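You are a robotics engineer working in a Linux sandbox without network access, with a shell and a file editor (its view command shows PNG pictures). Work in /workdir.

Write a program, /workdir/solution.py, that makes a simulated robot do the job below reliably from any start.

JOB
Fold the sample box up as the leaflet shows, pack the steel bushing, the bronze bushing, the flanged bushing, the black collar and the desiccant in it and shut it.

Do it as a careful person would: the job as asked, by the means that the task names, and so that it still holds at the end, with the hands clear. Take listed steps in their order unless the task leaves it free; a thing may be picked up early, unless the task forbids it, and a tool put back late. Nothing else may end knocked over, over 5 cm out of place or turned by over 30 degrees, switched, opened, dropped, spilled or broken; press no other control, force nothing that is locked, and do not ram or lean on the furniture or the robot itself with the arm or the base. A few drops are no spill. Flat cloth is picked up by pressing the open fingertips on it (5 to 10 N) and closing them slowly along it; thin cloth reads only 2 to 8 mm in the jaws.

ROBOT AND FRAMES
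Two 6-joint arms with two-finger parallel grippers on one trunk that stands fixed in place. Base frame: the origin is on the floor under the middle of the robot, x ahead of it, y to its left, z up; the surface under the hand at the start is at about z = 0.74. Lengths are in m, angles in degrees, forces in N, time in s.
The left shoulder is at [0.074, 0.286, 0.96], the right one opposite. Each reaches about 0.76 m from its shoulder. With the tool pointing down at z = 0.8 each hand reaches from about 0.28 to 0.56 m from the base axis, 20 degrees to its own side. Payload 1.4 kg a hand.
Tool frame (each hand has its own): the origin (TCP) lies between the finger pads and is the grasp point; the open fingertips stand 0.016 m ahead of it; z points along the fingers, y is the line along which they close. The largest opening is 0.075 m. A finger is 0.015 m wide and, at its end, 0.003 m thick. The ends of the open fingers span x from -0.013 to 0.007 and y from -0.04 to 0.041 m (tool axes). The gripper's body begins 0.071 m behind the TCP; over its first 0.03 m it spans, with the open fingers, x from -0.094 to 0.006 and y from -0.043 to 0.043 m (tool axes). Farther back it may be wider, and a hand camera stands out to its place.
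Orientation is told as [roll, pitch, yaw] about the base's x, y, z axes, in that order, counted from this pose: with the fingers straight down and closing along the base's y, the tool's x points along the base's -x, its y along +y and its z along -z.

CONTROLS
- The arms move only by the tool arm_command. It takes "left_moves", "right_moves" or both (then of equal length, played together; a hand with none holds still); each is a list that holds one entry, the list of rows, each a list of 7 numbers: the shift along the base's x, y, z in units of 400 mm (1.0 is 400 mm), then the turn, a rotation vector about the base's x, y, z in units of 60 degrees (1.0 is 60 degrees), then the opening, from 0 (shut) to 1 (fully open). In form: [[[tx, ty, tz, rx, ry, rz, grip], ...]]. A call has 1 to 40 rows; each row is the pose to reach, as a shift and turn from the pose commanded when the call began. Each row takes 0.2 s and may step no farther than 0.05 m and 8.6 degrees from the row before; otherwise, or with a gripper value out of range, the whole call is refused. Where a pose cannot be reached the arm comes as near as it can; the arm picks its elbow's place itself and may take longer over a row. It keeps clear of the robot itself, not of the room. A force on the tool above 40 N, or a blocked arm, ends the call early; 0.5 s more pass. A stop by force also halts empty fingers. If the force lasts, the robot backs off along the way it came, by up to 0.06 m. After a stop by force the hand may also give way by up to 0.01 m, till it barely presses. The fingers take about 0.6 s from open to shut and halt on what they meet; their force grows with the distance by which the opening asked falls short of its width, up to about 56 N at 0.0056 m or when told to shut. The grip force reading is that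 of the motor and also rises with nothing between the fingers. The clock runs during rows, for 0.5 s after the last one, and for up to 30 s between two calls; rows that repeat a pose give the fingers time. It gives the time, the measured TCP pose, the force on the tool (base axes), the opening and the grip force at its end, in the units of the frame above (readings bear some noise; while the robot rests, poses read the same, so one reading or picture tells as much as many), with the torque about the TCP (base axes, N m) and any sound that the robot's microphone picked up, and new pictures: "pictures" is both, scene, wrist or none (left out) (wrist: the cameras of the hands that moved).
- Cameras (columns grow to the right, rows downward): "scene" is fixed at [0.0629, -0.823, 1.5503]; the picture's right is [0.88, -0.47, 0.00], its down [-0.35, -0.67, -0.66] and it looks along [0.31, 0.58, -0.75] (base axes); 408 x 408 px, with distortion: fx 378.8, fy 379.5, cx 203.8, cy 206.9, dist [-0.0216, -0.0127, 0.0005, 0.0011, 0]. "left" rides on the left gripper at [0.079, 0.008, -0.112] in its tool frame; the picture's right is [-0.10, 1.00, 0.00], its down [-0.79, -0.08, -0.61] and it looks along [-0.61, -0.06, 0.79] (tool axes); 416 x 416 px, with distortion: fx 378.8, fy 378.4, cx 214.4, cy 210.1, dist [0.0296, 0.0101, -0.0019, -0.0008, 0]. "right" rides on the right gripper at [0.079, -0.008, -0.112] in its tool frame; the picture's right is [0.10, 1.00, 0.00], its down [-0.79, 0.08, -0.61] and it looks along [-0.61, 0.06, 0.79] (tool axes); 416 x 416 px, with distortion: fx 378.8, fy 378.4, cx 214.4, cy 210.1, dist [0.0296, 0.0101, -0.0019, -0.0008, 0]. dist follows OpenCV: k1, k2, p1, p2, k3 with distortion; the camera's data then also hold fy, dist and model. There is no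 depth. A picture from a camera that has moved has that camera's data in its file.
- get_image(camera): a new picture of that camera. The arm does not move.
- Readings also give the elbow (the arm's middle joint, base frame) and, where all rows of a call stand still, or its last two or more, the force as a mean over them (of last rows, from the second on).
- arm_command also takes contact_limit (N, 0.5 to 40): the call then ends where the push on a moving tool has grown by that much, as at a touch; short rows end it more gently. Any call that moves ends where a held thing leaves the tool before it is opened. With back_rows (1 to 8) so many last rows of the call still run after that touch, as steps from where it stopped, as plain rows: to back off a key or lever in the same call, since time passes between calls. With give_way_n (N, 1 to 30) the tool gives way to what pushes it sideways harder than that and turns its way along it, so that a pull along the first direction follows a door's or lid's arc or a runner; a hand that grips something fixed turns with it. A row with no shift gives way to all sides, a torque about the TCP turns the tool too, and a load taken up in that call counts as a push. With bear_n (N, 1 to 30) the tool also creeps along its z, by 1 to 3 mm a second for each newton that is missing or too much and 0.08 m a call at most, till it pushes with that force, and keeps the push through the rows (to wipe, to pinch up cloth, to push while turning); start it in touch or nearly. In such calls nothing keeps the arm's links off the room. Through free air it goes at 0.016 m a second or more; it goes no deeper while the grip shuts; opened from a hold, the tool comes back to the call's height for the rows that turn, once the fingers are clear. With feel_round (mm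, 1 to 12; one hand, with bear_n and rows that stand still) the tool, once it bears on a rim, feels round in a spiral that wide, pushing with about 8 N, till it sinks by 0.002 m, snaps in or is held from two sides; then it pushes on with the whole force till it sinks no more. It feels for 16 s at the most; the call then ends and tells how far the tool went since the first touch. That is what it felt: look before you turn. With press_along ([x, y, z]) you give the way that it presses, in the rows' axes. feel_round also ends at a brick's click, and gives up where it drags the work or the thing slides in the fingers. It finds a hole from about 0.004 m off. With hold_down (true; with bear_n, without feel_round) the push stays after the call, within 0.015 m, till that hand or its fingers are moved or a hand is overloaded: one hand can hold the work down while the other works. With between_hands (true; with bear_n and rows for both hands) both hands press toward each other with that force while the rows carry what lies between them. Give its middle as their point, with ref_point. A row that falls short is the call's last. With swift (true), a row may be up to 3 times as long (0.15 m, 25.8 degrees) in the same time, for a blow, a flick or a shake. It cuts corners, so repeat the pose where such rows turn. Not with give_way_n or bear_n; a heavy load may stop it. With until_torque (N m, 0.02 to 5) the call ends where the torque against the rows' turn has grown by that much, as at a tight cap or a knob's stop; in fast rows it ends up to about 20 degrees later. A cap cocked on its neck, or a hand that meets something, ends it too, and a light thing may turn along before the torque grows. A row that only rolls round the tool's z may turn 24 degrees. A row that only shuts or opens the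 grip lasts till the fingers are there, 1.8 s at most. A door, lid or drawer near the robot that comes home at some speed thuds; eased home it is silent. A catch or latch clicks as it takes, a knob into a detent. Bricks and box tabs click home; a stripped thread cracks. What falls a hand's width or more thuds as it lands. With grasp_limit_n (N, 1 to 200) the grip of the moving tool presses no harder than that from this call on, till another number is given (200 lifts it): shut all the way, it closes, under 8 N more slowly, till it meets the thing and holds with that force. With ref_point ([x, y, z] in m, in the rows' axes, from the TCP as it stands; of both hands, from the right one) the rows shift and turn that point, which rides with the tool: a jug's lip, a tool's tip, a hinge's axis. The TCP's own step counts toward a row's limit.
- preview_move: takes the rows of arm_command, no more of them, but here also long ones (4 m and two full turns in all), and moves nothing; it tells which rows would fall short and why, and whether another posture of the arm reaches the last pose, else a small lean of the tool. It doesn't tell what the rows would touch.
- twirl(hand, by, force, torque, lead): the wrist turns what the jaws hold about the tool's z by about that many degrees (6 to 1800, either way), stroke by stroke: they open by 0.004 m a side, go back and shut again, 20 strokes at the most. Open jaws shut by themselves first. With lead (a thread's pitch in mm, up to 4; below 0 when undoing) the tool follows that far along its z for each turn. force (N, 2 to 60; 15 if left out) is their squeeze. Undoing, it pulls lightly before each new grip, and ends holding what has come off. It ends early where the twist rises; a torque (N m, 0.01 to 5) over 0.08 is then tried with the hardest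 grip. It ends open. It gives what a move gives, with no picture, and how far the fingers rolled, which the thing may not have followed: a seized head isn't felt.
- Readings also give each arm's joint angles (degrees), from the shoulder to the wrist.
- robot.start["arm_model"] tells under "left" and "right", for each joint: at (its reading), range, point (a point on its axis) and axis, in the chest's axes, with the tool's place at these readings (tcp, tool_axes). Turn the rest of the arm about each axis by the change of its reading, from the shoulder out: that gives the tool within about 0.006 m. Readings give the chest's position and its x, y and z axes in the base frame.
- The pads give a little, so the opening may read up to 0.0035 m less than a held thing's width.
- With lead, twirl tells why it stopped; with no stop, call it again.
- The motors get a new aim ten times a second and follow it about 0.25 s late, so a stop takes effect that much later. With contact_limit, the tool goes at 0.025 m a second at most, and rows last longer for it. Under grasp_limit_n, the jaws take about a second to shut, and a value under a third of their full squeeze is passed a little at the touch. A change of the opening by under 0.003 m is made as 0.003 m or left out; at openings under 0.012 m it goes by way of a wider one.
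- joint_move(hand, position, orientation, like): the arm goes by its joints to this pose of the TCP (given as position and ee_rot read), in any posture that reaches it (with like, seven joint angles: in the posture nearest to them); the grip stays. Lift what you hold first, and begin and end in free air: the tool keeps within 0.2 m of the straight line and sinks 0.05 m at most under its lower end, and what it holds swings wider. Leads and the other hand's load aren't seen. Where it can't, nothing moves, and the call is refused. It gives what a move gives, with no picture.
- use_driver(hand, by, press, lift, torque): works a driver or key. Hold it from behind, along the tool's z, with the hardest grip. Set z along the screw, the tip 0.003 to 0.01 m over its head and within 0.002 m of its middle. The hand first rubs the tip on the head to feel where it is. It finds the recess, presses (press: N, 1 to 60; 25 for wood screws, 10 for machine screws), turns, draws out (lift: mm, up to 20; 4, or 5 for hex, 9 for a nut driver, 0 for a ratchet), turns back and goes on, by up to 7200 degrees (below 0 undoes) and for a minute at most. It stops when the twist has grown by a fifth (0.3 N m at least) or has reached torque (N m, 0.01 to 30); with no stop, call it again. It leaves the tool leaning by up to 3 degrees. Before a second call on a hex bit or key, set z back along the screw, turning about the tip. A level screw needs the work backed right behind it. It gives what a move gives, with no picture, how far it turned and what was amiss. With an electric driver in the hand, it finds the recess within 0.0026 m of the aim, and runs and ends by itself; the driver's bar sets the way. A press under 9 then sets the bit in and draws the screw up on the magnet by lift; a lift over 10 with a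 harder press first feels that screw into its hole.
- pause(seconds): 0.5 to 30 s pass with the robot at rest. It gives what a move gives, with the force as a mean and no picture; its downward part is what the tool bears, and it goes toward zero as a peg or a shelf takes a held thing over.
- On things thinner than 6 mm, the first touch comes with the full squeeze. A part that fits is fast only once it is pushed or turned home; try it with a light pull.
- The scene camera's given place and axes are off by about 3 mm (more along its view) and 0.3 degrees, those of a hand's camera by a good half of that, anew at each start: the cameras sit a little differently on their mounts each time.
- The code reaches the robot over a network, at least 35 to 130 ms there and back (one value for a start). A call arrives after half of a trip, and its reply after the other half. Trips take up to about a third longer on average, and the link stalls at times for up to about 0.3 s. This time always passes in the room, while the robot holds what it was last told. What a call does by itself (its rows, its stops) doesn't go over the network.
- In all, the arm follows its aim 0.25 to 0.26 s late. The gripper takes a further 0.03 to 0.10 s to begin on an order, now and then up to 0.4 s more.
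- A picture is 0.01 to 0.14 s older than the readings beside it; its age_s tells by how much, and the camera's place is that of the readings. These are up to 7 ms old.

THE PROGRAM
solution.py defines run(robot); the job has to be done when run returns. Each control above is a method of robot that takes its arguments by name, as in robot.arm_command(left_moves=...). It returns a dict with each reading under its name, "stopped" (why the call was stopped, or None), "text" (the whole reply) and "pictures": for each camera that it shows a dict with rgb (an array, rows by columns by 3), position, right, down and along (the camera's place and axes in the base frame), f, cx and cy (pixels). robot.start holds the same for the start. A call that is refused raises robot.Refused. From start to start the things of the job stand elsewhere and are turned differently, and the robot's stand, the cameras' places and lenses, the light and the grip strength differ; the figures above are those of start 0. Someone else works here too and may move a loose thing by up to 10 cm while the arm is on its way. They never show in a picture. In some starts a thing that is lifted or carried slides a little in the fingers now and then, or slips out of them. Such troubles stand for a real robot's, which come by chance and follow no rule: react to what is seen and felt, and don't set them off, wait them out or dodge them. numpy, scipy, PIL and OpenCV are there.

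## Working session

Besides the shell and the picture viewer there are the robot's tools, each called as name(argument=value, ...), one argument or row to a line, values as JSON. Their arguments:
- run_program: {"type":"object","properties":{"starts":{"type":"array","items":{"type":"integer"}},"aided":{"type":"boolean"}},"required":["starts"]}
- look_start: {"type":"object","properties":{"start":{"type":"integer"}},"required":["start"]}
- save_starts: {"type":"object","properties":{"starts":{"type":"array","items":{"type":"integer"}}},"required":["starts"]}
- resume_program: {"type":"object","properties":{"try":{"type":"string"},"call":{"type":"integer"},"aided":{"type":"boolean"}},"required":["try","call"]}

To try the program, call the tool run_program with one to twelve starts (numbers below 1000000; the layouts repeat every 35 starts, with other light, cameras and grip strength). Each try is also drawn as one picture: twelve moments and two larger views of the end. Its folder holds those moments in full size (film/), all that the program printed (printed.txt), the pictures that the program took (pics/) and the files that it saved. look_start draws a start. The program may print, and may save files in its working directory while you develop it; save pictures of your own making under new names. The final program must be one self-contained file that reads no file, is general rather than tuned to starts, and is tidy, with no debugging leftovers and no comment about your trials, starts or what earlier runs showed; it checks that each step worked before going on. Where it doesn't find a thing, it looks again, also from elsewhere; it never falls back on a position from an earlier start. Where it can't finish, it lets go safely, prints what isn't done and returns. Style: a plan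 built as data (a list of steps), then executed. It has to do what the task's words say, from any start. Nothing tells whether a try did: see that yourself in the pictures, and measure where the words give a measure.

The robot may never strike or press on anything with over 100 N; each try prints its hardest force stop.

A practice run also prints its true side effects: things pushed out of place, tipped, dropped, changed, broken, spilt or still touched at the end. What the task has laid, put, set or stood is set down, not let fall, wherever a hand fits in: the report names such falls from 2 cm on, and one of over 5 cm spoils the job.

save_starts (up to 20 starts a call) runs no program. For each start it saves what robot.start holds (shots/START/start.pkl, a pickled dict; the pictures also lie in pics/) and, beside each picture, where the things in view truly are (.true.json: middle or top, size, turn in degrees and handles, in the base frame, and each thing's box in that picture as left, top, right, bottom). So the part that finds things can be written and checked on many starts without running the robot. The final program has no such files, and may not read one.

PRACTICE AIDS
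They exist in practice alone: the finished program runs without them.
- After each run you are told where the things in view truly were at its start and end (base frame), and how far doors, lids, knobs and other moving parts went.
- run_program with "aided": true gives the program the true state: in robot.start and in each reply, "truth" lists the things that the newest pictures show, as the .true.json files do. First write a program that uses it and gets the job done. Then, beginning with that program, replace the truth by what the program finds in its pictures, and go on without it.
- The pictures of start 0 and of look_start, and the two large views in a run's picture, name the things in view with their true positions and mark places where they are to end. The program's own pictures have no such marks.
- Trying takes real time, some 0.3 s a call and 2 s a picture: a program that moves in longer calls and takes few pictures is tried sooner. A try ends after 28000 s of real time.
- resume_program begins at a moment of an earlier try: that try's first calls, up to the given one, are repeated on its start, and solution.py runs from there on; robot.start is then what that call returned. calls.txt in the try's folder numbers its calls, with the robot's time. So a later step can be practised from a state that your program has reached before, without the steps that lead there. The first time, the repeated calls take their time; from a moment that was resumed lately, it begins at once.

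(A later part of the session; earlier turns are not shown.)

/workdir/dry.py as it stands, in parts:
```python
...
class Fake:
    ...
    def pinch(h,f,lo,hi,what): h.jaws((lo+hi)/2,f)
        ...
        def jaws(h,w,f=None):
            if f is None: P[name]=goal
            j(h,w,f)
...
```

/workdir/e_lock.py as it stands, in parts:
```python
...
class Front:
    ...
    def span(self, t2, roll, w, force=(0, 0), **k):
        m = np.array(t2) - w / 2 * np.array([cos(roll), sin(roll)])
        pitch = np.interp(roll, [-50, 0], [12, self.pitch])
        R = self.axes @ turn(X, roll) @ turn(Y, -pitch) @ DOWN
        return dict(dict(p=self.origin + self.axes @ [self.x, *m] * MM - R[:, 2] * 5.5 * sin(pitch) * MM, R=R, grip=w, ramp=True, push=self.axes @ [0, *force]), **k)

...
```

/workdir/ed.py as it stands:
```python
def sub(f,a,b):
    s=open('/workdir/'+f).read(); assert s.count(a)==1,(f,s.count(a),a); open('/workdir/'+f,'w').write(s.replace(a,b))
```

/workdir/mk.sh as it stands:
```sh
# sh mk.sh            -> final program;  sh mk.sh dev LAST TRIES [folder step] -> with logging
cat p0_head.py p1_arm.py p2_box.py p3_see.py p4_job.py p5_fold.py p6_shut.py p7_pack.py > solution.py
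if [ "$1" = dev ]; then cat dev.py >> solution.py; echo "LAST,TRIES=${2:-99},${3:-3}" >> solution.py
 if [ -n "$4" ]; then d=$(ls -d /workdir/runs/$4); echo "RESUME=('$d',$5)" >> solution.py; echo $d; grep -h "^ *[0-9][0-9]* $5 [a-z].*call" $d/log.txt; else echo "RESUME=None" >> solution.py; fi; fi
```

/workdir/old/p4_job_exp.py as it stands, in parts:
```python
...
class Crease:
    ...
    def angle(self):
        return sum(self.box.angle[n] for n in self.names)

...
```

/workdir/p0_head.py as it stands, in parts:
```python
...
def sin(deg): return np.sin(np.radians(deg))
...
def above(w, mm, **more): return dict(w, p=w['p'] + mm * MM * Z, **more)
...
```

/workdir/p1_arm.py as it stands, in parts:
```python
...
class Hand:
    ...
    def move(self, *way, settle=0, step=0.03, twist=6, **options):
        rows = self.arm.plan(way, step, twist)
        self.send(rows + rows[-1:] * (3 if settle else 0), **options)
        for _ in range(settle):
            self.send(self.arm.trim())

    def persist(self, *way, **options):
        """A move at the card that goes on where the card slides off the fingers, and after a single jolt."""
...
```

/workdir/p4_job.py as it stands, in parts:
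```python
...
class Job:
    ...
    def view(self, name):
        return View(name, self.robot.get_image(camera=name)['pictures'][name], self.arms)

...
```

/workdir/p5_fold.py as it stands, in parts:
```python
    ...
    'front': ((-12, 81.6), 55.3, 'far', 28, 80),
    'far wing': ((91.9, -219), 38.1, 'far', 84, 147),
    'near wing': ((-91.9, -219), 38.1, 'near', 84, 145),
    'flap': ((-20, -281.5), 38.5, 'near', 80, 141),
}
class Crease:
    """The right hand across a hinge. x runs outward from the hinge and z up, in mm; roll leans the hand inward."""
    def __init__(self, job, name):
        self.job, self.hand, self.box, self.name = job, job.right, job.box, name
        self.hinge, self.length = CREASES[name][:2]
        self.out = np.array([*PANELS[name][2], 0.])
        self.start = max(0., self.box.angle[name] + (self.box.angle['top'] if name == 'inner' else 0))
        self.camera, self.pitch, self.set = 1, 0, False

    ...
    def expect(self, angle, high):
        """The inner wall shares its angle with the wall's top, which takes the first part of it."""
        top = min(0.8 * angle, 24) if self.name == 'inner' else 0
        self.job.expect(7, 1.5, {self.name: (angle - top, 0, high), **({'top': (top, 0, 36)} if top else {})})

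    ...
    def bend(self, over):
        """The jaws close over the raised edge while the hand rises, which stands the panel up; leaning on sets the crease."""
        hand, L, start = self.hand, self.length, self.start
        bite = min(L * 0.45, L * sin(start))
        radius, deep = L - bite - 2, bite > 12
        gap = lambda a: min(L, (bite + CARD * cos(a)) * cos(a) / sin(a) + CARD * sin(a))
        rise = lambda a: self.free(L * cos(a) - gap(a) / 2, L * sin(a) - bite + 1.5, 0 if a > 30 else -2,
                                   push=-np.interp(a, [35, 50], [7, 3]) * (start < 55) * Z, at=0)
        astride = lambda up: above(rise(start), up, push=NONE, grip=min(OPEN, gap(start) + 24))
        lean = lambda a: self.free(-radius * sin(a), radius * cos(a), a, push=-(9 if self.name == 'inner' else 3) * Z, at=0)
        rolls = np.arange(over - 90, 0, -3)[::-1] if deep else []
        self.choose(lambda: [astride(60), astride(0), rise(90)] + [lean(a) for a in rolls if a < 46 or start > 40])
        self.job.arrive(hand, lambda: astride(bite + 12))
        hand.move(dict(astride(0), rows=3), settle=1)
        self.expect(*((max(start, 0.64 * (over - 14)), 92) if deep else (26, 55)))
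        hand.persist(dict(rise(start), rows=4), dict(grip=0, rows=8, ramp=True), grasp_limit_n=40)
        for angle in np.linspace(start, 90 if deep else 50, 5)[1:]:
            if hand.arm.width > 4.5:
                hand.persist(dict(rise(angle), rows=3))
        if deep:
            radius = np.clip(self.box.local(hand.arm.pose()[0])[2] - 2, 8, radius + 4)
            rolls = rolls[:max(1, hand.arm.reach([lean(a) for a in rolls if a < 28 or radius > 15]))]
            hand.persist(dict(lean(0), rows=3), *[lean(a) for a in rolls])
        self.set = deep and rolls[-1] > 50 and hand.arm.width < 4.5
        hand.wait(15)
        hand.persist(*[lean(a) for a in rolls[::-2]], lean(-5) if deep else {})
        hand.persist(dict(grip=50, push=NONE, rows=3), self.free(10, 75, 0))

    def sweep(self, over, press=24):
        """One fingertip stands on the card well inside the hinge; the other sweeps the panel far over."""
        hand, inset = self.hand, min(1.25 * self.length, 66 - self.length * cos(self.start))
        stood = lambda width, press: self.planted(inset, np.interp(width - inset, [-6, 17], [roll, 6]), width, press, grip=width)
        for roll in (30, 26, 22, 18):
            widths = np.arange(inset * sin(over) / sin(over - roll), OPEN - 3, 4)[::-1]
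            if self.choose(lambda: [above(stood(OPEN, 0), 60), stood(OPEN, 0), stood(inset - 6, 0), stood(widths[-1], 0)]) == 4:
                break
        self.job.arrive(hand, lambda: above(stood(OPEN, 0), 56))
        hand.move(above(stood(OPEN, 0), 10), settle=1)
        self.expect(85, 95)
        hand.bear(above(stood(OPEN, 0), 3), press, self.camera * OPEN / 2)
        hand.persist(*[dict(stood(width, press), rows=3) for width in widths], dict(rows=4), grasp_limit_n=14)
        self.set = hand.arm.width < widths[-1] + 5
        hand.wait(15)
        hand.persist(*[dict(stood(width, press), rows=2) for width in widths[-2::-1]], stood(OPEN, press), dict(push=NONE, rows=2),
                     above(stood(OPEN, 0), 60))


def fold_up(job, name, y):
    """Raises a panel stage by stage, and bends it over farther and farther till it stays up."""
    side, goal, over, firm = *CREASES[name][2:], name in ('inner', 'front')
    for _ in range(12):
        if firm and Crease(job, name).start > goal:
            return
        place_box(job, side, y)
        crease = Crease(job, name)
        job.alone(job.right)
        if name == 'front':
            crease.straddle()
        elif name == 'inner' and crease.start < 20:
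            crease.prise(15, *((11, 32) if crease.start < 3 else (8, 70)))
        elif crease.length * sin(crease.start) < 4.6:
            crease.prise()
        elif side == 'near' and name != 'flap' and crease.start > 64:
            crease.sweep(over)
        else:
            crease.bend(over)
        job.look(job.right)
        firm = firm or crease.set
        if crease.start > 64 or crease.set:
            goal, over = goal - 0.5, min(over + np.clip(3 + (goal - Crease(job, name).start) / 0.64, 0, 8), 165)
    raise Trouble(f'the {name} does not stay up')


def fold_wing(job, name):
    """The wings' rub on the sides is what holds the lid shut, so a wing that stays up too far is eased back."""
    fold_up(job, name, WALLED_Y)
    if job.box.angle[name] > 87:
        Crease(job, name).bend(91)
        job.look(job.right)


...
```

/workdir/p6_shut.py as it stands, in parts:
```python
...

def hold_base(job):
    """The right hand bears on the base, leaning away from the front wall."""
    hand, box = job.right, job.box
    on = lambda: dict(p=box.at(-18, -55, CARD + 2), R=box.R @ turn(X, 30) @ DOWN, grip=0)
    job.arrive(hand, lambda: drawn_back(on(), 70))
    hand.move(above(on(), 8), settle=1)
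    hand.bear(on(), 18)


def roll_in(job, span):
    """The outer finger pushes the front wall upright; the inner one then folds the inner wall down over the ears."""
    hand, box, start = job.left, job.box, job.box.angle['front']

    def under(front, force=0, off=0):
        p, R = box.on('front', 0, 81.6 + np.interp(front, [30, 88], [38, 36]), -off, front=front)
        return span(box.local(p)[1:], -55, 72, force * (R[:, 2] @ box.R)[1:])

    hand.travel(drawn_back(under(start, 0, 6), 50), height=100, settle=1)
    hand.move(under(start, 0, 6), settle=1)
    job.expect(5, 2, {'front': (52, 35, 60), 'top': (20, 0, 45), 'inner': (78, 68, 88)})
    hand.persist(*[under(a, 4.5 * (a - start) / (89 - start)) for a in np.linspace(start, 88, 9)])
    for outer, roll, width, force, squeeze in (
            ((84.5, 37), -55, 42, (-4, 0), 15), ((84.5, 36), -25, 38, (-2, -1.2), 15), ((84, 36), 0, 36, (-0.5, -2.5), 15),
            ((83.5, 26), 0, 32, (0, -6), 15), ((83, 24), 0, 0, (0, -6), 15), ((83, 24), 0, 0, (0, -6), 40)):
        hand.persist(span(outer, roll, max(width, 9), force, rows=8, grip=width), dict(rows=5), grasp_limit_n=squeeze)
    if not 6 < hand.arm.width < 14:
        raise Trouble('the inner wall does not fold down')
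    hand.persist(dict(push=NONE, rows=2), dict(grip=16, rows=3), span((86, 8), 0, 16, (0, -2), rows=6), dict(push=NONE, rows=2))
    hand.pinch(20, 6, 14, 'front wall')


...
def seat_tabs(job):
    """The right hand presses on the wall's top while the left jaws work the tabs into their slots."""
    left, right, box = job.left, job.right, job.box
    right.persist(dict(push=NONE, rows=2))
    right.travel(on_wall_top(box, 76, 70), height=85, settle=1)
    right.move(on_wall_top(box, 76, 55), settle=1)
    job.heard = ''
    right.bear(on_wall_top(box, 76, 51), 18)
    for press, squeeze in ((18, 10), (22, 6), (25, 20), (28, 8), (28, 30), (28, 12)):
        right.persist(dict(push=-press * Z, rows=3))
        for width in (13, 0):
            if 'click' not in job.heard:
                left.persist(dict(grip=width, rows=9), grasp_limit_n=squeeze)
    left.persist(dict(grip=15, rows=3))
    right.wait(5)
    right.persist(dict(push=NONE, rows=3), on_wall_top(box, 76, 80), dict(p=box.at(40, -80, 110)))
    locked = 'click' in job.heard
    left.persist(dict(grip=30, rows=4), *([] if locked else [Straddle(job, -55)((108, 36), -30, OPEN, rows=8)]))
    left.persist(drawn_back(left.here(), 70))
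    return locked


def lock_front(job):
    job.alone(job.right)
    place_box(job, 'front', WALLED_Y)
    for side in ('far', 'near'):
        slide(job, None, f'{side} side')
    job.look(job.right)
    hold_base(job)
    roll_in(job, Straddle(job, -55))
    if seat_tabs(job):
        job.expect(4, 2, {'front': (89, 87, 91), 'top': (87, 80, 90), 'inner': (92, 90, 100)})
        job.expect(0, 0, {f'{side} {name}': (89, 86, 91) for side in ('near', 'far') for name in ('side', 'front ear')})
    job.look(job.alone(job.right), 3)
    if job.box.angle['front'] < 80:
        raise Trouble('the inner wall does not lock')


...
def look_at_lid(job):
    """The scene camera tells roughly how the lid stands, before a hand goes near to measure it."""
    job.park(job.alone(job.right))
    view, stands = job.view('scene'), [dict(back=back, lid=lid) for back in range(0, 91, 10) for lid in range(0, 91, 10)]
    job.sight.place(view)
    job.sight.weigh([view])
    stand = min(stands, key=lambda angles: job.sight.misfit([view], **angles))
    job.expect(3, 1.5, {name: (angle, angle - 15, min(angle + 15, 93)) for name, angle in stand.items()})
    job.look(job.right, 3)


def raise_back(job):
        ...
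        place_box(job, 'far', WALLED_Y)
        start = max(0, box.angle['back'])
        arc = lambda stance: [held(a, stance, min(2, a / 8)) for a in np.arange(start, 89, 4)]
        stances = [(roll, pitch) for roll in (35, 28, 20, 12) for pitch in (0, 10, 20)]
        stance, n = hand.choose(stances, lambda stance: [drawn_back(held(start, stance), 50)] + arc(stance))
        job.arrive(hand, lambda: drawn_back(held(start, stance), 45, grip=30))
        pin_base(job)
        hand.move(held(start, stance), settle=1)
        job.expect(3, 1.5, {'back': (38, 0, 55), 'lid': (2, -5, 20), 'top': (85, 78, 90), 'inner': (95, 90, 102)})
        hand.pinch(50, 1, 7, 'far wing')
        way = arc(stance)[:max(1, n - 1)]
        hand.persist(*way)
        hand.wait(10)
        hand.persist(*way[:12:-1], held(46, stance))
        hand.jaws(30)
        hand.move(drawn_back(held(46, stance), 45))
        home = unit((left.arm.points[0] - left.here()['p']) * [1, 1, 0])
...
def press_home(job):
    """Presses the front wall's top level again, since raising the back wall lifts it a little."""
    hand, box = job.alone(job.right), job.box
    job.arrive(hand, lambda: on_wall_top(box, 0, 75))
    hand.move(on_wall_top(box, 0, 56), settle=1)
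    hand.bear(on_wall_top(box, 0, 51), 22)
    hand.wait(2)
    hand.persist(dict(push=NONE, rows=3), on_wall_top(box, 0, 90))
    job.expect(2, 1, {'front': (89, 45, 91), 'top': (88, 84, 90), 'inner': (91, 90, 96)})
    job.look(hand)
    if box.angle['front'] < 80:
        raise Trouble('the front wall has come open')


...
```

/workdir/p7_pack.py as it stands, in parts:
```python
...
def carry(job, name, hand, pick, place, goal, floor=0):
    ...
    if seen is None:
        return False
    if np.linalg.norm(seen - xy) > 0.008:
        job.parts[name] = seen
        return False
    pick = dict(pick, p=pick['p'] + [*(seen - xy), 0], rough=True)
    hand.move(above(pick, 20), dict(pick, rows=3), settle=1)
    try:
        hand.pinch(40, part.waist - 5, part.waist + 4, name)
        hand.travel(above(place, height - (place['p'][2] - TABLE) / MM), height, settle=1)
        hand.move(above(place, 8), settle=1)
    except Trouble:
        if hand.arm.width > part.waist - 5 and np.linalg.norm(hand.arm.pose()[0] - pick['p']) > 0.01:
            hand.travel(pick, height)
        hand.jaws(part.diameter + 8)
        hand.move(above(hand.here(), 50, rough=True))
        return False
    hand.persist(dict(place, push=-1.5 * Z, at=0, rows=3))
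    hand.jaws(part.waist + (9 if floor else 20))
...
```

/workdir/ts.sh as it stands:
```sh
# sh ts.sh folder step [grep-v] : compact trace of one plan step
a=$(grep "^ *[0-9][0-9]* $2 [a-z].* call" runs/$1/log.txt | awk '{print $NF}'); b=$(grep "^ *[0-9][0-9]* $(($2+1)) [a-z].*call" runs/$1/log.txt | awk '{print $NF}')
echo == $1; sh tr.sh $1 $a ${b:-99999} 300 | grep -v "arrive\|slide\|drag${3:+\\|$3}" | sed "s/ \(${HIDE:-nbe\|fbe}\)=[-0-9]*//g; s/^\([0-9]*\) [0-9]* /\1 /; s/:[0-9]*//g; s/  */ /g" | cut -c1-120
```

```bash
cd /workdir && sed -n 1,401p p3_see.py; grep -h heard runs/09*/log.txt | awk '{$1="";print}' | sort | uniq -c
```

```text
# ---------------------------------------------------------------- seeing

FINGER = [(0, -6, 2.5), (22, -22, 6), (56, -47, 20), (82, -94, 25)]    # mm: height over the tip, back edge, thickness
SIGHTLINE = np.array([-sin(24), 0, cos(24)])           # through the part of a hand's picture that its fingers leave clear


def lookup(image, uv):
    """The picture's values at pixel positions."""
    flat = uv.reshape(len(uv), -1, 2).astype(np.float32)
    values = cv2.remap(image, flat[..., 0], flat[..., 1], cv2.INTER_LINEAR, borderMode=cv2.BORDER_REPLICATE)
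    return values.reshape(uv.shape[:-1] + image.shape[2:])


def fill(image, uv, value=1):
    cv2.fillConvexPoly(image, cv2.convexHull(np.round(np.clip(uv, -5000, 5000) * 8).astype(np.int32)), value, shift=3)


class View:
    """A picture, with what it takes to work out where its camera truly stood."""

    def __init__(self, name, picture, arms):
        self.name, self.arm, self.jitter = name, arms.get(name), np.zeros(6)
        self.rgb = picture['rgb'].astype(np.float32)
        self.K = np.array([[picture['f'], 0, picture['cx']], [0, picture.get('fy', picture['f']), picture['cy']], [0, 0, 1]])
        self.lens = np.array(picture.get('dist', np.zeros(5)), float)
        self.p = np.array(picture['position'], float)
        self.R = Rot.from_matrix(np.array([picture['right'], picture['down'], picture['along']], float).T).as_matrix()
        smooth = cv2.GaussianBlur(self.rgb, (0, 0), 0.7)
        self.red = smooth[..., 0] - smooth[..., 2]
        self.warmth = self.red / (smooth.mean(2) + 15)
        self.free = np.ones(self.red.shape, np.uint8)
        self.tcp, self.tool = self.p, self.R
        if self.arm:
            self.q, self.side, self.width = self.arm.q.copy(), self.arm.side.copy(), self.arm.width
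            self.tcp, self.tool = self.arm.chain(self.q)[:2]
            self.hide_hand()
        self.mount = self.tool.T @ (self.p - self.tcp), self.tool.T @ self.R
        self.place(np.zeros(6))
        for arm in arms.values():
            if arm is not self.arm:
                self.hide_arm(arm)

    def hide_arm(self, arm):
        tcp, R, joints, _ = arm.true_chain(arm.true_q())
        cube = 0.04 * (np.indices((2, 2, 2)).reshape(3, -1).T * 2 - 1)
        tips = MM * np.array([(x, s * (arm.width / 2 + 5), 3) for x in (-9, 9) for s in (-1, 1)])
        pieces = [np.vstack([joints[a] + cube, joints[b] + cube]) for a, b in ((0, 2), (2, 3), (3, 5))]
        for piece in pieces + [tcp + (np.vstack([HULL, tips]) + TIP) @ R.T]:
            if ((piece - self.p) @ self.R[:, 2]).min() > 0.02:
                fill(self.free, self.project(piece), 0)

    def hide_hand(self):
        pieces = [[(x, y, -h) for x in (-94, 7) for y in (-60, 60) for h in (80, 106)]]
        for s in (-1, 1):
            for pair in zip(FINGER, FINGER[1:]):
                pieces.append([(x, s * (self.width / 2 + y), -h) for h, back, thick in pair for x in (back, 7) for y in (0, thick)])
        for piece in pieces:
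            fill(self.free, self.project(self.on_hand(piece)), 0)
        self.free = cv2.erode(self.free, np.ones((25, 25), np.uint8))

    def on_hand(self, points):
        return self.tcp + (np.array(points) * MM + TIP) @ self.tool.T

    def place(self, error):
        """Puts the camera where the known errors have it; gives its motion with each of them and with each joint."""
        offsets = joints = np.zeros((6, 6))
        if self.arm:
            q = self.q + self.arm.bias(self.q) - PLAY * self.side + self.jitter
            self.tcp, self.tool, points, axes = self.arm.true_chain(q)
            offsets, joints = (np.hstack([np.cross(points, axes) - lever, axes]) for lever in (self.arm.levers, 0))
        self.p = self.tcp + self.tool @ (self.mount[0] + error[:3])
        self.R = self.tool @ Rot.from_rotvec(error[3:]).as_matrix() @ self.mount[1]
        axes = self.tool.T
        return np.vstack([offsets, np.eye(3, 6), np.hstack([axes, 0 * axes]), np.hstack([np.cross(self.p, axes), axes]), joints])

    def project(self, points):
        Q = (points - self.p) @ self.R
        x, y = np.moveaxis(Q[..., :2] / np.maximum(Q[..., 2:], 0.01), -1, 0)
        k1, k2, p1, p2 = self.lens[:4]
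        r = np.minimum(x * x + y * y, 1.5)
        k = 1 + k1 * r + k2 * r * r
        bent = np.stack([x * k + 2 * p1 * x * y + p2 * (r + 2 * x * x), y * k + p1 * (r + 2 * y * y) + 2 * p2 * x * y], -1)
        return bent * self.K.diagonal()[:2] + self.K[:2, 2]

    def shows(self, uv):
        inside = (uv > 2).all(-1) & (uv < np.array(self.red.shape[::-1]) - 3).all(-1)
        return inside & (lookup(self.free, uv) > 0)

    def wrench(self, points, normals):
        """How far (pixels) points move along picture directions, for each shift and turn of them."""
        uv = self.project(points)
        g = np.stack([np.sum((self.project(points + 1e-4 * e) - uv) * normals, -1) for e in np.eye(3)], -1) / 1e-4
        return np.hstack([g, np.cross(points, g)])

    def shape(self, frames):
        """The pixels that the box covers."""
        mask = np.zeros(self.red.shape, np.uint8)
        for name, (R, t) in frames.items():
            fill(mask, self.project(SLABS[name] @ R.T + t))
        return mask

    def card(self, mask=None):
        """From -1 (not card) to 1 (card) for each pixel; mask tells roughly where the card is."""
        inside = np.zeros_like(self.free) if mask is None else mask & self.free
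        plain = np.median(self.warmth[(self.free > inside) & (self.warmth < 0.25)].tolist() or [0])
        brown = np.median(self.warmth[inside > 0]) if inside.sum() > 500 else 0
        return np.clip((self.warmth - plain) / max(brown - plain, 0.35) * 4 - 2, -1, 1) * self.free

    def outline(self, frames, reach=3):
        """The points of the box's edges that show against the background: panel, point, and normal in the picture.
        Where another edge runs close behind one, as on a wall seen edge-on, neither is given."""
        names, faces, along = EDGES
        R, t = (np.array([frames[name][k] for name in PANELS])[names] for k in (0, 1))
        faces, along = np.einsum('nij,nkj->nki', R, faces) + t[:, None], np.einsum('nij,nj->ni', R, along)
        uv = self.project(faces)
        tangent = self.project(faces[:, 0] + along * MM) - uv[:, 0]
        length = np.linalg.norm(tangent, axis=1, keepdims=True)
        normal = tangent[:, ::-1] * [1, -1] / (length + 1e-9)
        mask, middle = self.shape(frames), uv.mean(1)
        covered = lambda d: lookup(mask, middle + d * normal) > 0
        normal *= np.where(covered(4), -1, 1)[:, None]
        outer = np.argmax(np.einsum('nkj,nj->nk', uv, normal), 1)
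        points = faces[np.arange(len(faces)), outer] * 0.6 + faces.mean(1) * 0.4
        use = (length[:, 0] > 0.25) & covered(-2) & ~covered(4) & ~covered(4 + reach / 3)
        use = np.flatnonzero(use & self.shows(middle + 3 * normal) & self.shows(middle - 3 * normal))
        across, beside = (d @ middle.T - np.sum(d * middle[use], 1, keepdims=True) for d in (normal[use], normal[use, ::-1] * [1, -1]))
        i, j = np.nonzero((np.abs(across) < min(3 + reach, 14)) & (np.abs(beside) < 6) & (np.abs(normal[use] @ normal.T) > 0.9))
        depth = np.linalg.norm(np.cross(points[j] - points[use[i]], along[use[i]]), axis=1)
        use = np.delete(use, i[depth > 0.025])
        return names[use], points[use], normal[use]

    def edges(self, frames, reach):
        """The outline's points whose edge is found within reach pixels, and how far off it lies."""
        names, points, normal = self.outline(frames, reach)
        if not len(names):
            return names, points, normal, np.zeros(0)
        uv, step = self.project(points), max(0.5, reach / 12)
        s = np.arange(-reach - 3 * step, reach + 3.1 * step, step)
        line = uv[:, None] + normal[:, None] * s[:, None]
        values = lookup(self.red if reach < 6 else cv2.GaussianBlur(self.warmth, (0, 0), step), line)
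        drop, s = values[:, 1:-3] - values[:, 3:-1], s[2:-2]
        drop *= self.shows(line[:, 4:]) & self.shows(line[:, :-4])
        k = np.clip(np.argmax(drop * np.exp(-0.5 * (s / reach) ** 2), 1), 1, len(s) - 2)
        a, b, c = (drop[np.arange(len(k)), k + d] for d in (-1, 0, 1))
        shift = s[k] + step * np.clip(0.5 * (a - c) / np.minimum(a - 2 * b + c, -1e-9), -1, 1)
        card = self.card(self.shape(frames))
        inner, beyond = (lookup(card, uv + normal * (shift + d)[:, None]) for d in (-2 - step, 2 + step))
        good = (b > 0) & (inner - beyond > 0.8)
        return names[good], points[good], normal[good], shift[good]

    def steps_along(self, xs):
        """For each x, how sharply the colour changes all along that line on the table's plane; nan where it is not seen."""
        grid = np.stack(np.meshgrid(xs, np.arange(-0.6, 0.4, 0.005), [TABLE], indexing='ij'), -1)[:, :, 0]
        uv = self.project(grid)
        plane = cv2.blur(lookup(np.log(self.rgb + 10), uv), (7, 2))
        bare = cv2.erode(np.uint8(self.shows(uv) & (lookup(self.warmth, uv) < 0.25)), np.ones((5, 7), np.uint8)) > 0
        change = np.linalg.norm(np.roll(plane, 2, 0) - np.roll(plane, -2, 0), axis=2)
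        change[:2] = change[-2:] = 0
        return np.array([np.percentile(row[seen], 35) if seen.sum() > 12 else np.nan for row, seen in zip(change, bare)])

    def field(self, floor):
        """The middle and half the width of the patch of a level plane in which a hand's picture is searched for parts."""
        ray = self.tool @ SIGHTLINE
        reach = (floor - self.p[2]) / ray[2]
        return self.p + ray * reach, 0.6 * reach

    def clarity(self, spots):
        """From 0 to 1, how well a part at each of these spots on the table would show."""
        centre, span = self.field(TABLE)
        rims = spots[:, None] + [(0.03 * cos(a), 0.03 * sin(a), 0.02) for a in range(0, 360, 60)]
        slant = angle_of(self.p[2] - TABLE, np.linalg.norm((spots - self.p)[:, :2], axis=1))
        return np.interp(slant, [46, 64], [1, 0]) * self.shows(self.project(rims)).all(1) * (np.abs(spots - centre) < span).all(1)

    def rings(self, names, centre, span, floor):
        """Where the named parts may stand within span of centre, by its circular edges and its colour: (score, name, xy)."""
        cell = 1.25
        steps = np.arange(-span - 0.03, span + 0.03, cell * MM)
        grid = np.stack(np.meshgrid(steps, steps, indexing='ij'), -1) + centre[:2]
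        k = np.arange(-22, 23) * cell
        spoke = k[:, None] + 1j * k + 1e-9
        smooth, slopes, found = cv2.GaussianBlur(self.rgb, (0, 0), 0.7), {}, []
        for height in (4, 17, 20):
            uv = self.project(np.dstack([grid, np.full(grid.shape[:2], floor + height * MM)]))
            top, shown = lookup(smooth, uv), self.shows(uv)
            along, across = np.gradient(top, axis=(0, 1))
            slope = np.mean((along + 1j * across) ** 2, 2)
            slopes[height] = shown * slope / (np.abs(slope) + 6)
        plain = top[shown & (lookup(self.warmth, uv) < 0.25)]
        r, g, b = np.moveaxis(top / (np.median(plain, 0) + 1 if len(plain) > 8000 else 130), -1, 0)
        neutral = (r < 1.4 * b) & (g < 1.3 * r)
        colours = dict(orange=(r > 2.2 * b) & (r > 0.4), green=g > 1.5 * r, black=neutral & (g < 0.6), grey=neutral & (g > 0.47))
        for name in names:
            part, score = PARTS[name], 0
            for radius, height, weight in part.rims:
                ring = np.exp(-0.5 * ((np.abs(spoke) - radius) / 0.7) ** 2)
                ring = weight * ring / ring.sum() * (spoke / np.abs(spoke)) ** 2
                score += cv2.filter2D(slopes[height].real, -1, ring.real) + cv2.filter2D(slopes[height].imag, -1, ring.imag)
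            face = np.abs(np.abs(spoke) - part.rims[0][0] + 2.5) < 1.5
            score *= np.minimum(1, 1.4 * cv2.filter2D(colours[part.colour] * 1., -1, face / face.sum()))
            peaks = (score > 0.3) & (score == cv2.dilate(score, np.ones((21, 21))))
            found += [(score[i, j], name, grid[i, j]) for i, j in np.argwhere(peaks)]
        return found


def edge_points(spacing=4):
    """Points along all panels' outlines: panel number, the point on both faces, and the outline's direction."""
    names, faces, along = [], [], []
    for number, (_, _, _, outline) in enumerate(PANELS.values()):
        for a, b in zip(np.array(outline), np.roll(outline, -1, 0)):
            length = np.linalg.norm(b - a)
            for s in np.arange(3, length - 2, spacing):
                names.append(number)
                faces.append([[*(a + (b - a) * s / length), z] for z in (0, CARD)])
                along.append([*(b - a) / length, 0])
    return np.array(names), np.array(faces) * MM, np.array(along)


EDGES = edge_points()


class Sight:
    """One running estimate: for each camera its arm's joint offsets and shift and its mount; then the box's pose and hinges."""
    FIRST, BOX, FOLDS = {'left': 0, 'right': 15, 'scene': 30}, 45, 48
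    JITTER = np.radians([0.08, 0.08, 0.08, 0.15, 0.15, 0.2])
    TOLERANCE = np.radians(np.r_[([0.5] * 6 + [0.12] * 6 + [0.4] * 3) * 2, [90] * 15, 0.12, 0.12, 0.5, [1] * len(HINGES)])

    def __init__(self, arms, box):
        self.arms, self.box = arms, box
        hand = np.r_[np.radians([0.7, 0.6, 0.9, 2.5, 2.5, 3]), [0.0015] * 3, [0.0025] * 3, np.radians([0.25] * 3)]
        scene = np.r_[[1e-6] * 9, [0.005] * 3, np.radians([0.35] * 3)]
        self.cov = np.diag(np.r_[hand, hand, scene, [1e-4] * 3, np.radians([0.2] * len(HINGES))] ** 2)
        self.errors = np.zeros(self.BOX)

    def get(self):
        box = self.box
        return np.r_[self.errors, box.origin[:2], np.radians([box.yaw] + [box.angle[name] for name in HINGES])]

    def set(self, x):
        self.errors, pose, folds = np.split(x.copy(), [self.BOX, self.FOLDS])
        for name, arm in self.arms.items():
            arm.calibrate(*np.split(x[self.FIRST[name]:][:9], [6]))
        self.box.origin, self.box.yaw = np.array([*pose[:2], TABLE]), np.degrees(pose[2])
        self.box.angle = dict(zip(HINGES, np.degrees(folds)))

    def place(self, view):
        first = self.FIRST[view.name]
        return view.place(self.errors[first + 9:first + 15])

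    def loosen(self, shift, spin):
        """The box may have moved so far (mm, degrees), and its folds may have crept."""
        creep = [0.05 + abs(self.box.angle[name]) / 300 for name in HINGES]
        drift = np.radians(([0.02] * 6 + [0] * 9) * 2 + [0] * 15)
        self.cov += np.diag(np.r_[drift, shift * MM, shift * MM, np.radians([spin] + creep)] ** 2)

    def settle(self, name, angle, spread):
        """A hinge's angle is known from elsewhere, to within so many degrees."""
        k, self.box.angle[name] = self.FOLDS + HINGES.index(name), angle
        self.cov[k] = self.cov[:, k] = 0
        self.cov[k, k] = np.radians(spread) ** 2

    def box_twists(self, frames):
        """For each panel, its motion with the box's pose and with each hinge."""
        twists = {'base': np.zeros((3 + len(HINGES), 6))}
        twists['base'][:3] = [[*X, 0, 0, 0], [*Y, 0, 0, 0], [*np.cross(self.box.origin, Z), *Z]]
        for k, name in enumerate(HINGES):
            parent, hinge, way, _ = PANELS[name]
            R, t = frames[parent]
            axis, point = R @ np.cross([*way, 0], Z), R @ np.array([*hinge, CARD / 2]) * MM + t
            twists[name] = twists[parent].copy()
            twists[name][3 + k] = [*np.cross(point, axis), *axis]
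        return np.array([twists[name] for name in PANELS])

    def jacobian(self, view, twists, panels, points, normals):
        """How the outline's points move across their edges with the estimate, and with the play of the view's own arm."""
        wrench, first = view.wrench(points, normals), self.FIRST[view.name]
        J, own = np.zeros((len(points), len(self.cov))), -wrench @ self.place(view).T
        J[:, first:first + 15] = own[:, :15]
        J[:, self.BOX:] = np.einsum('nkj,nj->nk', twists[panels], wrench)
        return J, own[:, 15:]

    def best_views(self, views, count):
        """Which of these imagined pictures would together settle the most doubt."""
        frames, gains, chosen = self.box.frames(), [], []
        twists, known = self.box_twists(frames), np.linalg.inv(self.cov)
        for view in views:
            self.place(view)
            J, play = (part / 3 for part in self.jacobian(view, twists, *view.outline(frames, 12)))
            gains.append(J.T @ J - J.T @ play @ np.linalg.solve(play.T @ play + np.diag(self.JITTER ** -2), play.T @ J))
        for _ in range(min(count, len(views))):
            doubt = lambda k: np.inf if k in chosen else np.linalg.inv(known + gains[k]).diagonal() @ self.TOLERANCE ** -2
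            chosen.append(min(range(len(views)), key=doubt))
            known += gains[chosen[-1]]
        return chosen

    def fit(self, views, reaches=(36, 24, 14, 8, 5, 3, 3)):
        """Fits the box's outline to the pictures, from coarse to fine; gives the covariance that results."""
        prior, n = self.get(), len(self.cov)
        weight = np.diag(np.r_[np.zeros(n), np.tile(self.JITTER ** -2, len(views))])
        weight[:n, :n] = np.linalg.inv(self.cov)
        x = np.zeros(len(weight))
        for reach in reaches:
            frames = self.box.frames()
            twists, rows, shifts = self.box_twists(frames), [], []
            for k, view in enumerate(views):
                view.jitter = x[n + 6 * k:][:6]
                self.place(view)
                *outline, shift = view.edges(frames, reach)
                J = np.zeros((len(shift), len(x)))
                J[:, :n], J[:, n + 6 * k:n + 6 * k + 6] = self.jacobian(view, twists, *outline)
                rows.append(J)
                shifts.append(shift)
            J, shift, step = np.vstack(rows), np.concatenate(shifts), np.zeros(len(x))
            for scale in reach * np.array([1, 0.5, 0.3, 0.25]):
                w = 1 / (1 + ((shift - J @ step) / scale) ** 2) / (2 + reach / 3) ** 2
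                total = (J.T * w) @ J + weight
                step = np.linalg.solve(total, (J.T * w) @ shift - weight @ x)
            x = x + step
            self.set(prior + x[:n])
        for k, view in enumerate(views):
            view.jitter = x[n + 6 * k:][:6]
            self.place(view)
        return np.linalg.inv(total)[:n, :n]

    def misfit(self, views, **angles):
        """The pixels in which the box's shape and the pictures disagree, as a share of those it covers."""
        frames, wrong, covered = self.box.frames(**angles), 0, 1
        for view in views:
            shape = view.shape(frames)
            wrong += np.sum(np.maximum(view.evidence * (1 - 2. * shape), 0))
            covered += view.covered
        return wrong / covered

    def weigh(self, views):
        """Prepares the pictures for misfit, from where the box is taken to be."""
        frames = self.box.frames()
        for view in views:
            shape = view.shape(frames)
            view.evidence = view.card(shape) * cv2.dilate(shape, np.ones((101, 101), np.uint8))
            view.covered = np.sum(shape & view.free)

    def update(self, views, ranges=None):
        """Takes in new pictures. For the hinges in ranges, all angles in between are tried. Gives the misfit."""
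        prior, cov = self.get(), self.fit(views)
        self.weigh(views)
        misfit = self.misfit(views)
        for name, (low, high) in (ranges or {}).items():
            key = name.replace(' ', '_')
            other = min(np.arange(low, high + 1, 3), key=lambda a: self.misfit(views, **{key: a}))
            if abs(other - self.box.angle[name]) > 5:
                before = self.get()
                prior[self.FOLDS + HINGES.index(name)] = np.radians(other)
                self.set(prior)
                again = self.fit(views)
                if self.misfit(views) < misfit - 0.002:
                    cov, misfit = again, self.misfit(views)
                else:
                    self.set(before)
        self.cov = cov
        return misfit

    def find_fingertips(self, views):
        """The fingertips in the mean of a hand's pictures tell how its camera sits."""
        view, first = views[0], self.FIRST[views[0].name] + 9
        grey = np.mean([v.rgb.mean(2) for v in views], 0)
        for s in (-1, 1):
            camera = self.place(view)[9:15]
            points = view.on_hand([(3.5, s * view.width / 2, 0), (6, s * (view.width / 2 + 1), 0)])
            uv = view.project(points)
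            u0, v0 = np.round(uv[1]).astype(int) - 18
            patch = grey[v0:v0 + 44, u0:u0 + 37]
            dark = patch < (np.percentile(patch, 5) + np.median(patch[:6])) / 2
            top = np.argmax(np.cumprod(dark[::-1].sum(1) > 1)[::-1])
            if 2 < top < 34:
                columns = np.flatnonzero(dark[top + 6])
                found = [u0 + (columns[0] - 0.5 if s > 0 else columns[-1] + 0.5), v0 + top - 0.5]
                H = np.zeros((2, len(self.cov)))
                H[:, first:first + 6] = -view.wrench(points, np.eye(2)) @ camera.T
                gain = self.cov @ H.T @ np.linalg.inv(H @ self.cov @ H.T + np.eye(2))
                self.set(self.get() + gain @ (found - uv.diagonal()))
                self.cov -= gain @ H @ self.cov

    def find_box(self, views, swing):
        """Puts the box, turned by up to swing, where its ground plan best matches the pictures; gives the match, 1 at best."""
        cell, box, best = 0.006, self.box, (0,)
        grid = np.stack(np.meshgrid(np.arange(-0.2, 1.2, cell), np.arange(-1, 0.8, cell), indexing='ij'), -1)
        seen, slabs = np.zeros(grid.shape[:2], np.float32), [slab - box.origin for slab in box.corners()]
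        for view in views:
            self.place(view)
            uv = view.project(np.dstack([grid, np.full(seen.shape, TABLE)]))
            seen += lookup(view.card().astype(np.float32), uv) * view.shows(uv)
        for spin in range(-swing, swing, 4):
            shape = np.zeros((121, 121), np.uint8)
            for slab in slabs:
                fill(shape, (slab @ turn(Z, spin).T)[:, 1::-1] / cell + 60)
            pattern = 2. * shape - cv2.dilate(shape, np.ones((9, 9), np.uint8))
            score = cv2.filter2D(np.clip(seen, -1, 1), -1, pattern, borderType=cv2.BORDER_CONSTANT) / np.abs(pattern).sum()
            best = max(best, (score.max(), spin, *grid.reshape(-1, 2)[score.argmax()]))
        if best[0] > 0.2:
            box.yaw, box.origin = box.yaw + best[1], np.array([*best[2:], TABLE])
        return best[0]
     14  heard click, click
      1  heard thud
```

```bash
cd /workdir && mkdir -p old/c98 && cp p?_*.py old/c98/ && cat > /tmp/e1.py <<'EOF'
from ed import sub
sub('p6_shut.py', """{'front': (52, 35, 60), 'top': (20, 0, 45), 'inner': (78, 68, 88)})""", """{'front': (52, 35, 60), 'top': (40, 0, 80), 'inner': (65, 25, 88)})""")
sub('p6_shut.py', """    for outer, roll, width, force, squeeze in (
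            ((84.5, 37), -55, 42, (-4, 0), 15), ((84.5, 36), -25, 38, (-2, -1.2), 15), ((84, 36), 0, 36, (-0.5, -2.5), 15),
            ((83.5, 26), 0, 32, (0, -6), 15), ((83, 24), 0, 0, (0, -6), 15), ((83, 24), 0, 0, (0, -6), 40)):
        hand.persist(span(outer, roll, max(width, 9), force, rows=8, grip=width), dict(rows=5), grasp_limit_n=squeeze)
    if not 6 < hand.arm.width < 14:
""", """    for stage in (((84.5, 37), -55, 42, (-4, 0)), ((84.5, 36), -25, 38, (-2, -1.2)), ((84, 36), 0, 36, (-0.5, -2.5))):
        hand.persist(span(*stage, rows=8), dict(rows=5), grasp_limit_n=15)
    for z, hardest in ((26, 40), (20, 45), (16, 56), (14, 56)):
        hand.persist(span((83.5, z), 0, 32, (0, -6), rows=8), dict(rows=5), grasp_limit_n=15)
        for squeeze in (15, hardest):
            hand.persist(span((83, z - 2), 0, 9, (0, -6), rows=8, grip=0), dict(rows=5), grasp_limit_n=squeeze)
        if hand.arm.width < 14:
            break
    if not 6 < hand.arm.width < 14:
""")
sub('p6_shut.py', """    job.heard = ''
    right.bear""", """    right.bear""")
sub('p6_shut.py', """    hold_base(job)
    roll_in""", """    hold_base(job)
    job.heard = ''
    roll_in""")
sub('p6_shut.py', """'top': (87, 80, 90), 'inner': (92, 90, 100)})""", """'top': (88, 80, 96), 'inner': (91, 84, 100)})""")
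sub('p6_shut.py', """'top': (85, 78, 90), 'inner': (95, 90, 102)})""", """'top': (87, 78, 96), 'inner': (93, 84, 102)})""")
sub('p6_shut.py', """'top': (88, 84, 90), 'inner': (91, 90, 96)})""", """'top': (89, 84, 96), 'inner': (90, 84, 96)})""")
sub('p6_shut.py', """    view, stands = job.view('scene'), [dict(back=back, lid=lid) for back in range(0, 91, 10) for lid in range(0, 91, 10)]
""", """    view = job.view('scene')
    stands = [dict(back=back, lid=lid) for back in range(0, 91, 10) for lid in range(0 if back < 60 else 60, 91, 10)]
""")
sub('p5_fold.py', """    'far wing': ((91.9, -219), 38.1, 'far', 84, 147),
    'near wing': ((-91.9, -219), 38.1, 'near', 84, 145),
    'flap': ((-20, -281.5), 38.5, 'near', 80, 141),""", """    'far wing': ((91.9, -219), 38.1, 'far', 84, 143),
    'near wing': ((-91.9, -219), 38.1, 'near', 86, 148),
    'flap': ((-20, -281.5), 38.5, 'near', 74, 131),""")
sub('p5_fold.py', "self.camera, self.pitch, self.set = 1, 0, False", "self.camera, self.pitch, self.bent = 1, 0, 0")
sub('p5_fold.py', "{'top': (top, 0, 36)}", "{'top': (top, 0, 80 if angle > 45 else 36)}")
sub('p5_fold.py', "bite = min(L * 0.45, L * sin(start))", "bite = min(L * (0.4 if start > 55 else 0.45), L * sin(start))")
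sub('p5_fold.py', "if a < 28 or radius > 15]", "if a < 28 or radius > 11.5]")
sub('p5_fold.py', "        self.set = deep and rolls[-1] > 50 and hand.arm.width < 4.5\n", "        self.bent = 90 + rolls[-1] if deep and hand.arm.width < 4.5 else 0\n")
sub('p5_fold.py', "        self.set = hand.arm.width < widths[-1] + 5\n", "        self.bent = over if hand.arm.width < widths[-1] + 5 else 0\n")
sub('p5_fold.py', """        firm = firm or crease.set
        if crease.start > 64 or crease.set:
            goal, over = goal - 0.5, min(over + np.clip(3 + (goal - Crease(job, name).start) / 0.64, 0, 8), 165)
""", """        firm = firm or crease.bent > min(over - 4, 140)
        goal -= 0.5 * (crease.start > 64 or crease.bent > 140)
        if crease.bent > over - 4:
            over = min(over + np.clip(3 + (goal - Crease(job, name).start) / 0.64, 0, 8), 165)
""")
sub('p5_fold.py', "if job.box.angle[name] > 87:", "if job.box.angle[name] > 89:")
EOF
python3 /tmp/e1.py; HIDE='ns\|fs\|nfe\|ffe\|nbe\|fbe' sh ts.sh 097_start9 22 | head -40 | cut -c1-130;  grep -n -A40 "^ *[0-9]* 22 pack" runs/097_start9/log.txt | cut -c1-160 | head -60
```

```text
== 097_start9
929 r carry/travel [-84 350 51] w72.3 g0 [1 3 1] |381 -233 -0.7 0| fr=89 top=89 in=90 bk=37 lid=2 fl=84 nw=84 fw=85
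930 r carry/travel [-85 342 53] w72.3 g0 [1 1 0] |381 -233 -0.7 0| fr=89 top=89 in=90 bk=37 lid=2 fl=84 nw=84 fw=85
932 r pack/carry [-81 355 27] w72.3 g0 [ 1 -1 2] |381 -233 -0.7 0| fr=89 top=89 in=90 bk=37 lid=2 fl=84 nw=84 fw=85
933 r pack/carry [-81 350 23] w72.3 g0 [ 3 7 -1] |381 -233 -0.7 0| fr=89 top=89 in=90 bk=37 lid=2 fl=84 nw=84 fw=85
934 r pinch/jaws [-81 350 23] w46.9 g38 [-1 0 0] |381 -233 -0.7 0| fr=89 top=89 in=90 bk=37 lid=2 fl=84 nw=84 fw=85
935 r pinch/jaws [-81 350 23] w46.9 g38 [ 0 -1 -1] |381 -233 -0.7 0| fr=89 top=89 in=90 bk=37 lid=2 fl=84 nw=84 fw=85
936 r carry/jaws [-81 350 23] w55.8 g0 [ 0 -1 1] |381 -233 -0.7 0| fr=89 top=89 in=90 bk=37 lid=2 fl=84 nw=84 fw=85
937 r pack/carry [-78 355 75] w55.8 g0 [0 0 0] |381 -233 -0.7 0| fr=89 top=89 in=90 bk=37 lid=2 fl=84 nw=84 fw=85
956 r carry/travel [-90 345 54] w71.9 g0 [-4 -6 1] |381 -233 -0.7 0| fr=89 top=89 in=90 bk=37 lid=2 fl=84 nw=84 fw=85
957 r carry/travel [-83 345 55] w71.9 g0 [ 1 2 -1] |381 -233 -0.7 0| fr=89 top=89 in=90 bk=37 lid=2 fl=84 nw=84 fw=85
959 r pack/carry [-85 353 24] w71.9 g0 [-2 -4 1] |381 -233 -0.7 0| fr=89 top=89 in=90 bk=37 lid=2 fl=84 nw=84 fw=85
960 r pack/carry [-84 353 23] w71.9 g0 [3 6 0] |381 -233 -0.7 0| fr=89 top=89 in=90 bk=37 lid=2 fl=84 nw=84 fw=85
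961 r pinch/jaws [-84 353 22] w46.9 g38 [5 9 0] |381 -233 -0.7 0| fr=89 top=89 in=90 bk=37 lid=2 fl=84 nw=84 fw=85
962 r pinch/jaws [-84 353 22] w46.9 g38 [4 9 1] |381 -233 -0.7 0| fr=89 top=89 in=90 bk=37 lid=2 fl=84 nw=84 fw=85
963 r carry/jaws [-83 354 23] w55.8 g0 [5 8 1] |381 -233 -0.7 0| fr=89 top=89 in=90 bk=37 lid=2 fl=84 nw=84 fw=85
964 r pack/carry [-80 354 74] w55.8 g0 [1 0 0] |381 -233 -0.7 0| fr=89 top=89 in=90 bk=37 lid=2 fl=84 nw=84 fw=85
983 r carry/travel [-90 345 52] w71.9 g0 [-2 -5 1] |381 -233 -0.7 0| fr=89 top=89 in=90 bk=37 lid=2 fl=84 nw=84 fw=85
984 r carry/travel [-84 345 56] w71.9 g0 [-1 -3 -2] |381 -233 -0.7 0| fr=89 top=89 in=90 bk=37 lid=2 fl=84 nw=84 fw=85
986 r carry/travel [-84 351 48] w71.9 g0 [ 4 10 0] |381 -233 -0.7 0| fr=89 top=89 in=90 bk=37 lid=2 fl=84 nw=84 fw=85
987 r carry/travel [-84 350 52] w71.9 g0 [ 1 -1 -2] |381 -233 -0.7 0| fr=89 top=89 in=90 bk=37 lid=2 fl=84 nw=84 fw=85
989 r pack/carry [-87 351 24] w71.9 g0 [-1 -3 2] |381 -233 -0.7 0| fr=89 top=89 in=90 bk=37 lid=2 fl=84 nw=84 fw=85
990 r pack/carry [-84 350 24] w71.9 g0 [-2 -3 0] |381 -233 -0.7 0| fr=89 top=89 in=90 bk=37 lid=2 fl=84 nw=84 fw=85
991 r pinch/jaws [-84 351 24] w46.9 g39 [ 0 -2 0] |381 -233 -0.7 0| fr=89 top=89 in=90 bk=37 lid=2 fl=84 nw=84 fw=85
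992 r pinch/jaws [-84 351 24] w46.9 g38 [-1 -2 0] |381 -233 -0.7 0| fr=89 top=89 in=90 bk=37 lid=2 fl=84 nw=84 fw=85
993 r carry/jaws [-84 350 24] w56.1 g0 [-2 -4 1] |381 -233 -0.7 0| fr=89 top=89 in=90 bk=37 lid=2 fl=84 nw=84 fw=85
994 r pack/carry [-82 352 73] w56.1 g0 [ 0 0 -1] |381 -233 -0.7 0| fr=89 top=89 in=90 bk=37 lid=2 fl=84 nw=84 fw=85
1015 r carry/travel [-91 347 52] w71.9 g0 [-4 -7 0] |381 -233 -0.7 0| fr=89 top=89 in=90 bk=37 lid=2 fl=84 nw=84 fw=85
1016 r carry/travel [-84 345 53] w71.9 g0 [4 8 0] |381 -233 -0.7 0| fr=89 top=89 in=90 bk=37 lid=2 fl=84 nw=84 fw=85
1018 r pack/carry [-84 352 26] w71.9 g0 [ 1 -1 2] |381 -233 -0.7 0| fr=89 top=89 in=90 bk=37 lid=2 fl=84 nw=84 fw=85
1019 r pack/carry [-83 349 22] w71.9 g0 [ 2 5 -1] |381 -233 -0.7 0| fr=89 top=89 in=90 bk=37 lid=2 fl=84 nw=84 fw=85
1020 r pinch/jaws [-83 349 22] w46.9 g38 [-1 0 1] |381 -233 -0.7 0| fr=89 top=89 in=90 bk=37 lid=2 fl=84 nw=84 fw=85
1021 r pinch/jaws [-83 349 22] w46.9 g38 [-1 -2 0] |381 -233 -0.7 0| fr=89 top=89 in=90 bk=37 lid=2 fl=84 nw=84 fw=85
1022 r carry/jaws [-84 350 22] w55.8 g0 [ 2 4 -1] |381 -233 -0.7 0| fr=89 top=89 in=90 bk=37 lid=2 fl=84 nw=84 fw=85
1023 r pack/carry [-82 353 70] w55.8 g0 [ 0 -1 -1] |381 -233 -0.7 0| fr=89 top=89 in=90 bk=37 lid=2 fl=84 nw=84 fw=85
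1042 r carry/travel [-92 345 54] w71.9 g0 [-4 -8 1] |381 -233 -0.7 0| fr=89 top=89 in=90 bk=37 lid=2 fl=84 nw=84 fw=85
1043 r carry/travel [-83 345 54] w71.9 g0 [ 3 7 -1] |381 -233 -0.7 0| fr=89 top=89 in=90 bk=37 lid=2 fl=84 nw=84 fw=85
1045 r pack/carry [-87 352 24] w71.9 g0 [-2 -3 2] |381 -233 -0.7 0| fr=89 top=89 in=90 bk=37 lid=2 fl=84 nw=84 fw=85
1046 r pack/carry [-86 352 22] w71.9 g0 [ 2 4 -1] |381 -233 -0.7 0| fr=89 top=89 in=90 bk=37 lid=2 fl=84 nw=84 fw=85
1047 r pinch/jaws [-86 352 22] w46.9 g37 [0 2 0] |381 -233 -0.7 0| fr=89 top=89 in=90 bk=37 lid=2 fl=84 nw=84 fw=85
136:2581 22 pack the flanged bushing call 928 
137-2589   part#109 r flang -2,5 moved 3
138-2611   parts#110 r3 steel:-3,0 bronz:-1,0 flang:- black:- desic:-
139-2622   parts#111 l1 flang:-3,0 black:-5,1 desic:-6,1
140-2626   parts#112 l2 flang:-3,0 black:-5,1 desic:-6,1
141-2631   parts#113 l3 flang:-3,0 black:-5,1 desic:-6,1
142-2636   parts#114 l4 flang:-3,0 black:-5,1 desic:-6,1
143-2640   parts#115 l5 flang:-3,0 black:-5,1 desic:-6,1
144-2652   part#116 r flang -3,5 moved 6
145-2674   parts#117 r3 steel:-2,0 bronz:-2,0 flang:- black:- desic:-
146-2685   parts#118 l1 flang:-3,-1 black:-4,0 desic:-6,1
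147-2689   parts#119 l2 flang:-3,-1 black:-4,0 desic:-6,1
148-2693   parts#120 l3 flang:-3,-1 black:-4,0 desic:-6,1
149-2698   parts#121 l4 flang:-3,-1 black:-4,0 desic:-6,1
150-2702   parts#122 l5 flang:-3,-1 black:-4,0 desic:-6,1
151-2713   part#123 r flang -4,6 moved 8
152-2717   part#124 r flang -6,5 moved 3
153-2742   parts#125 r3 steel:-2,-1 bronz:-3,0 flang:- black:- desic:-
154-2756   parts#126 l1 flang:- black:0,4 desic:-1,2
155-2762   parts#127 l2 flang:- black:0,4 desic:-1,2
156-2766   parts#128 l3 flang:-3,0 black:-7,1 desic:-8,1
157-2772   parts#129 l4 flang:-3,0 black:-7,1 desic:0,-2
158-2778   parts#130 l5 flang:-3,0 black:-7,1 desic:0,-2
159-2787   part#131 r flang -4,6 moved 6
160-2809   parts#132 r3 steel:-2,0 bronz:-3,0 flang:- black:- desic:-
161-2820   parts#133 l1 flang:-3,-1 black:-5,1 desic:-6,1
162-2824   parts#134 l2 flang:-3,-1 black:-5,1 desic:-6,1
163-2829   parts#135 l3 flang:-3,-1 black:-5,1 desic:-6,1
164-2834   parts#136 l4 flang:-3,-1 black:-5,1 desic:-6,1
165-2838   parts#137 l5 flang:-3,-1 black:-5,1 desic:-6,1
166-2849   part#138 r flang -4,6 moved 7
167-2871   parts#139 r3 steel:-2,-1 bronz:-3,0 flang:- black:- desic:-
168-2884   parts#140 l1 flang:-1,0 black:-10,15 desic:-6,1
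169-2888   parts#141 l2 flang:-1,0 black:-10,15 desic:-6,1
170-2894   parts#142 l3 flang:-2,-1 black:-7,-1 desic:-6,1
171-2899   parts#143 l4 flang:-3,0 black:-7,-1 desic:-6,1
172-2904   parts#144 l5 flang:-3,0 black:-7,-1 desic:-6,1
173-2917   part#145 r flang -3,6 moved 5
174-2938   parts#146 r3 steel:-2,0 bronz:-2,0 flang:- black:- desic:-
175-2952   parts#147 l1 flang:- black:- desic:-
176-2956   parts#148 l2 flang:-2,-1 black:-5,0 desic:-5,0
```

```bash
cd /workdir && cat > /tmp/e2.py <<'EOF'
from ed import sub
sub('p7_pack.py', """    try:
        hand.pinch(40, part.waist - 5, part.waist + 4, name)
""", """    for _ in range(2):
        hand.jaws(0, 40)
        if hand.arm.width > part.waist + 4:            # on the flange
            hand.jaws(part.diameter + 12)
            pick = above(pick, 5)
            hand.move(dict(pick, rows=3), settle=1)
    try:
        hand.pinch(40, part.waist - 5, part.waist + 4, name)
""")
EOF
python3 /tmp/e2.py; sh mk.sh dev 99 3 097_start6 14
```

```text
/workdir/runs/097_start6
1478 14 roll in and lock the inner wall call 508 
```

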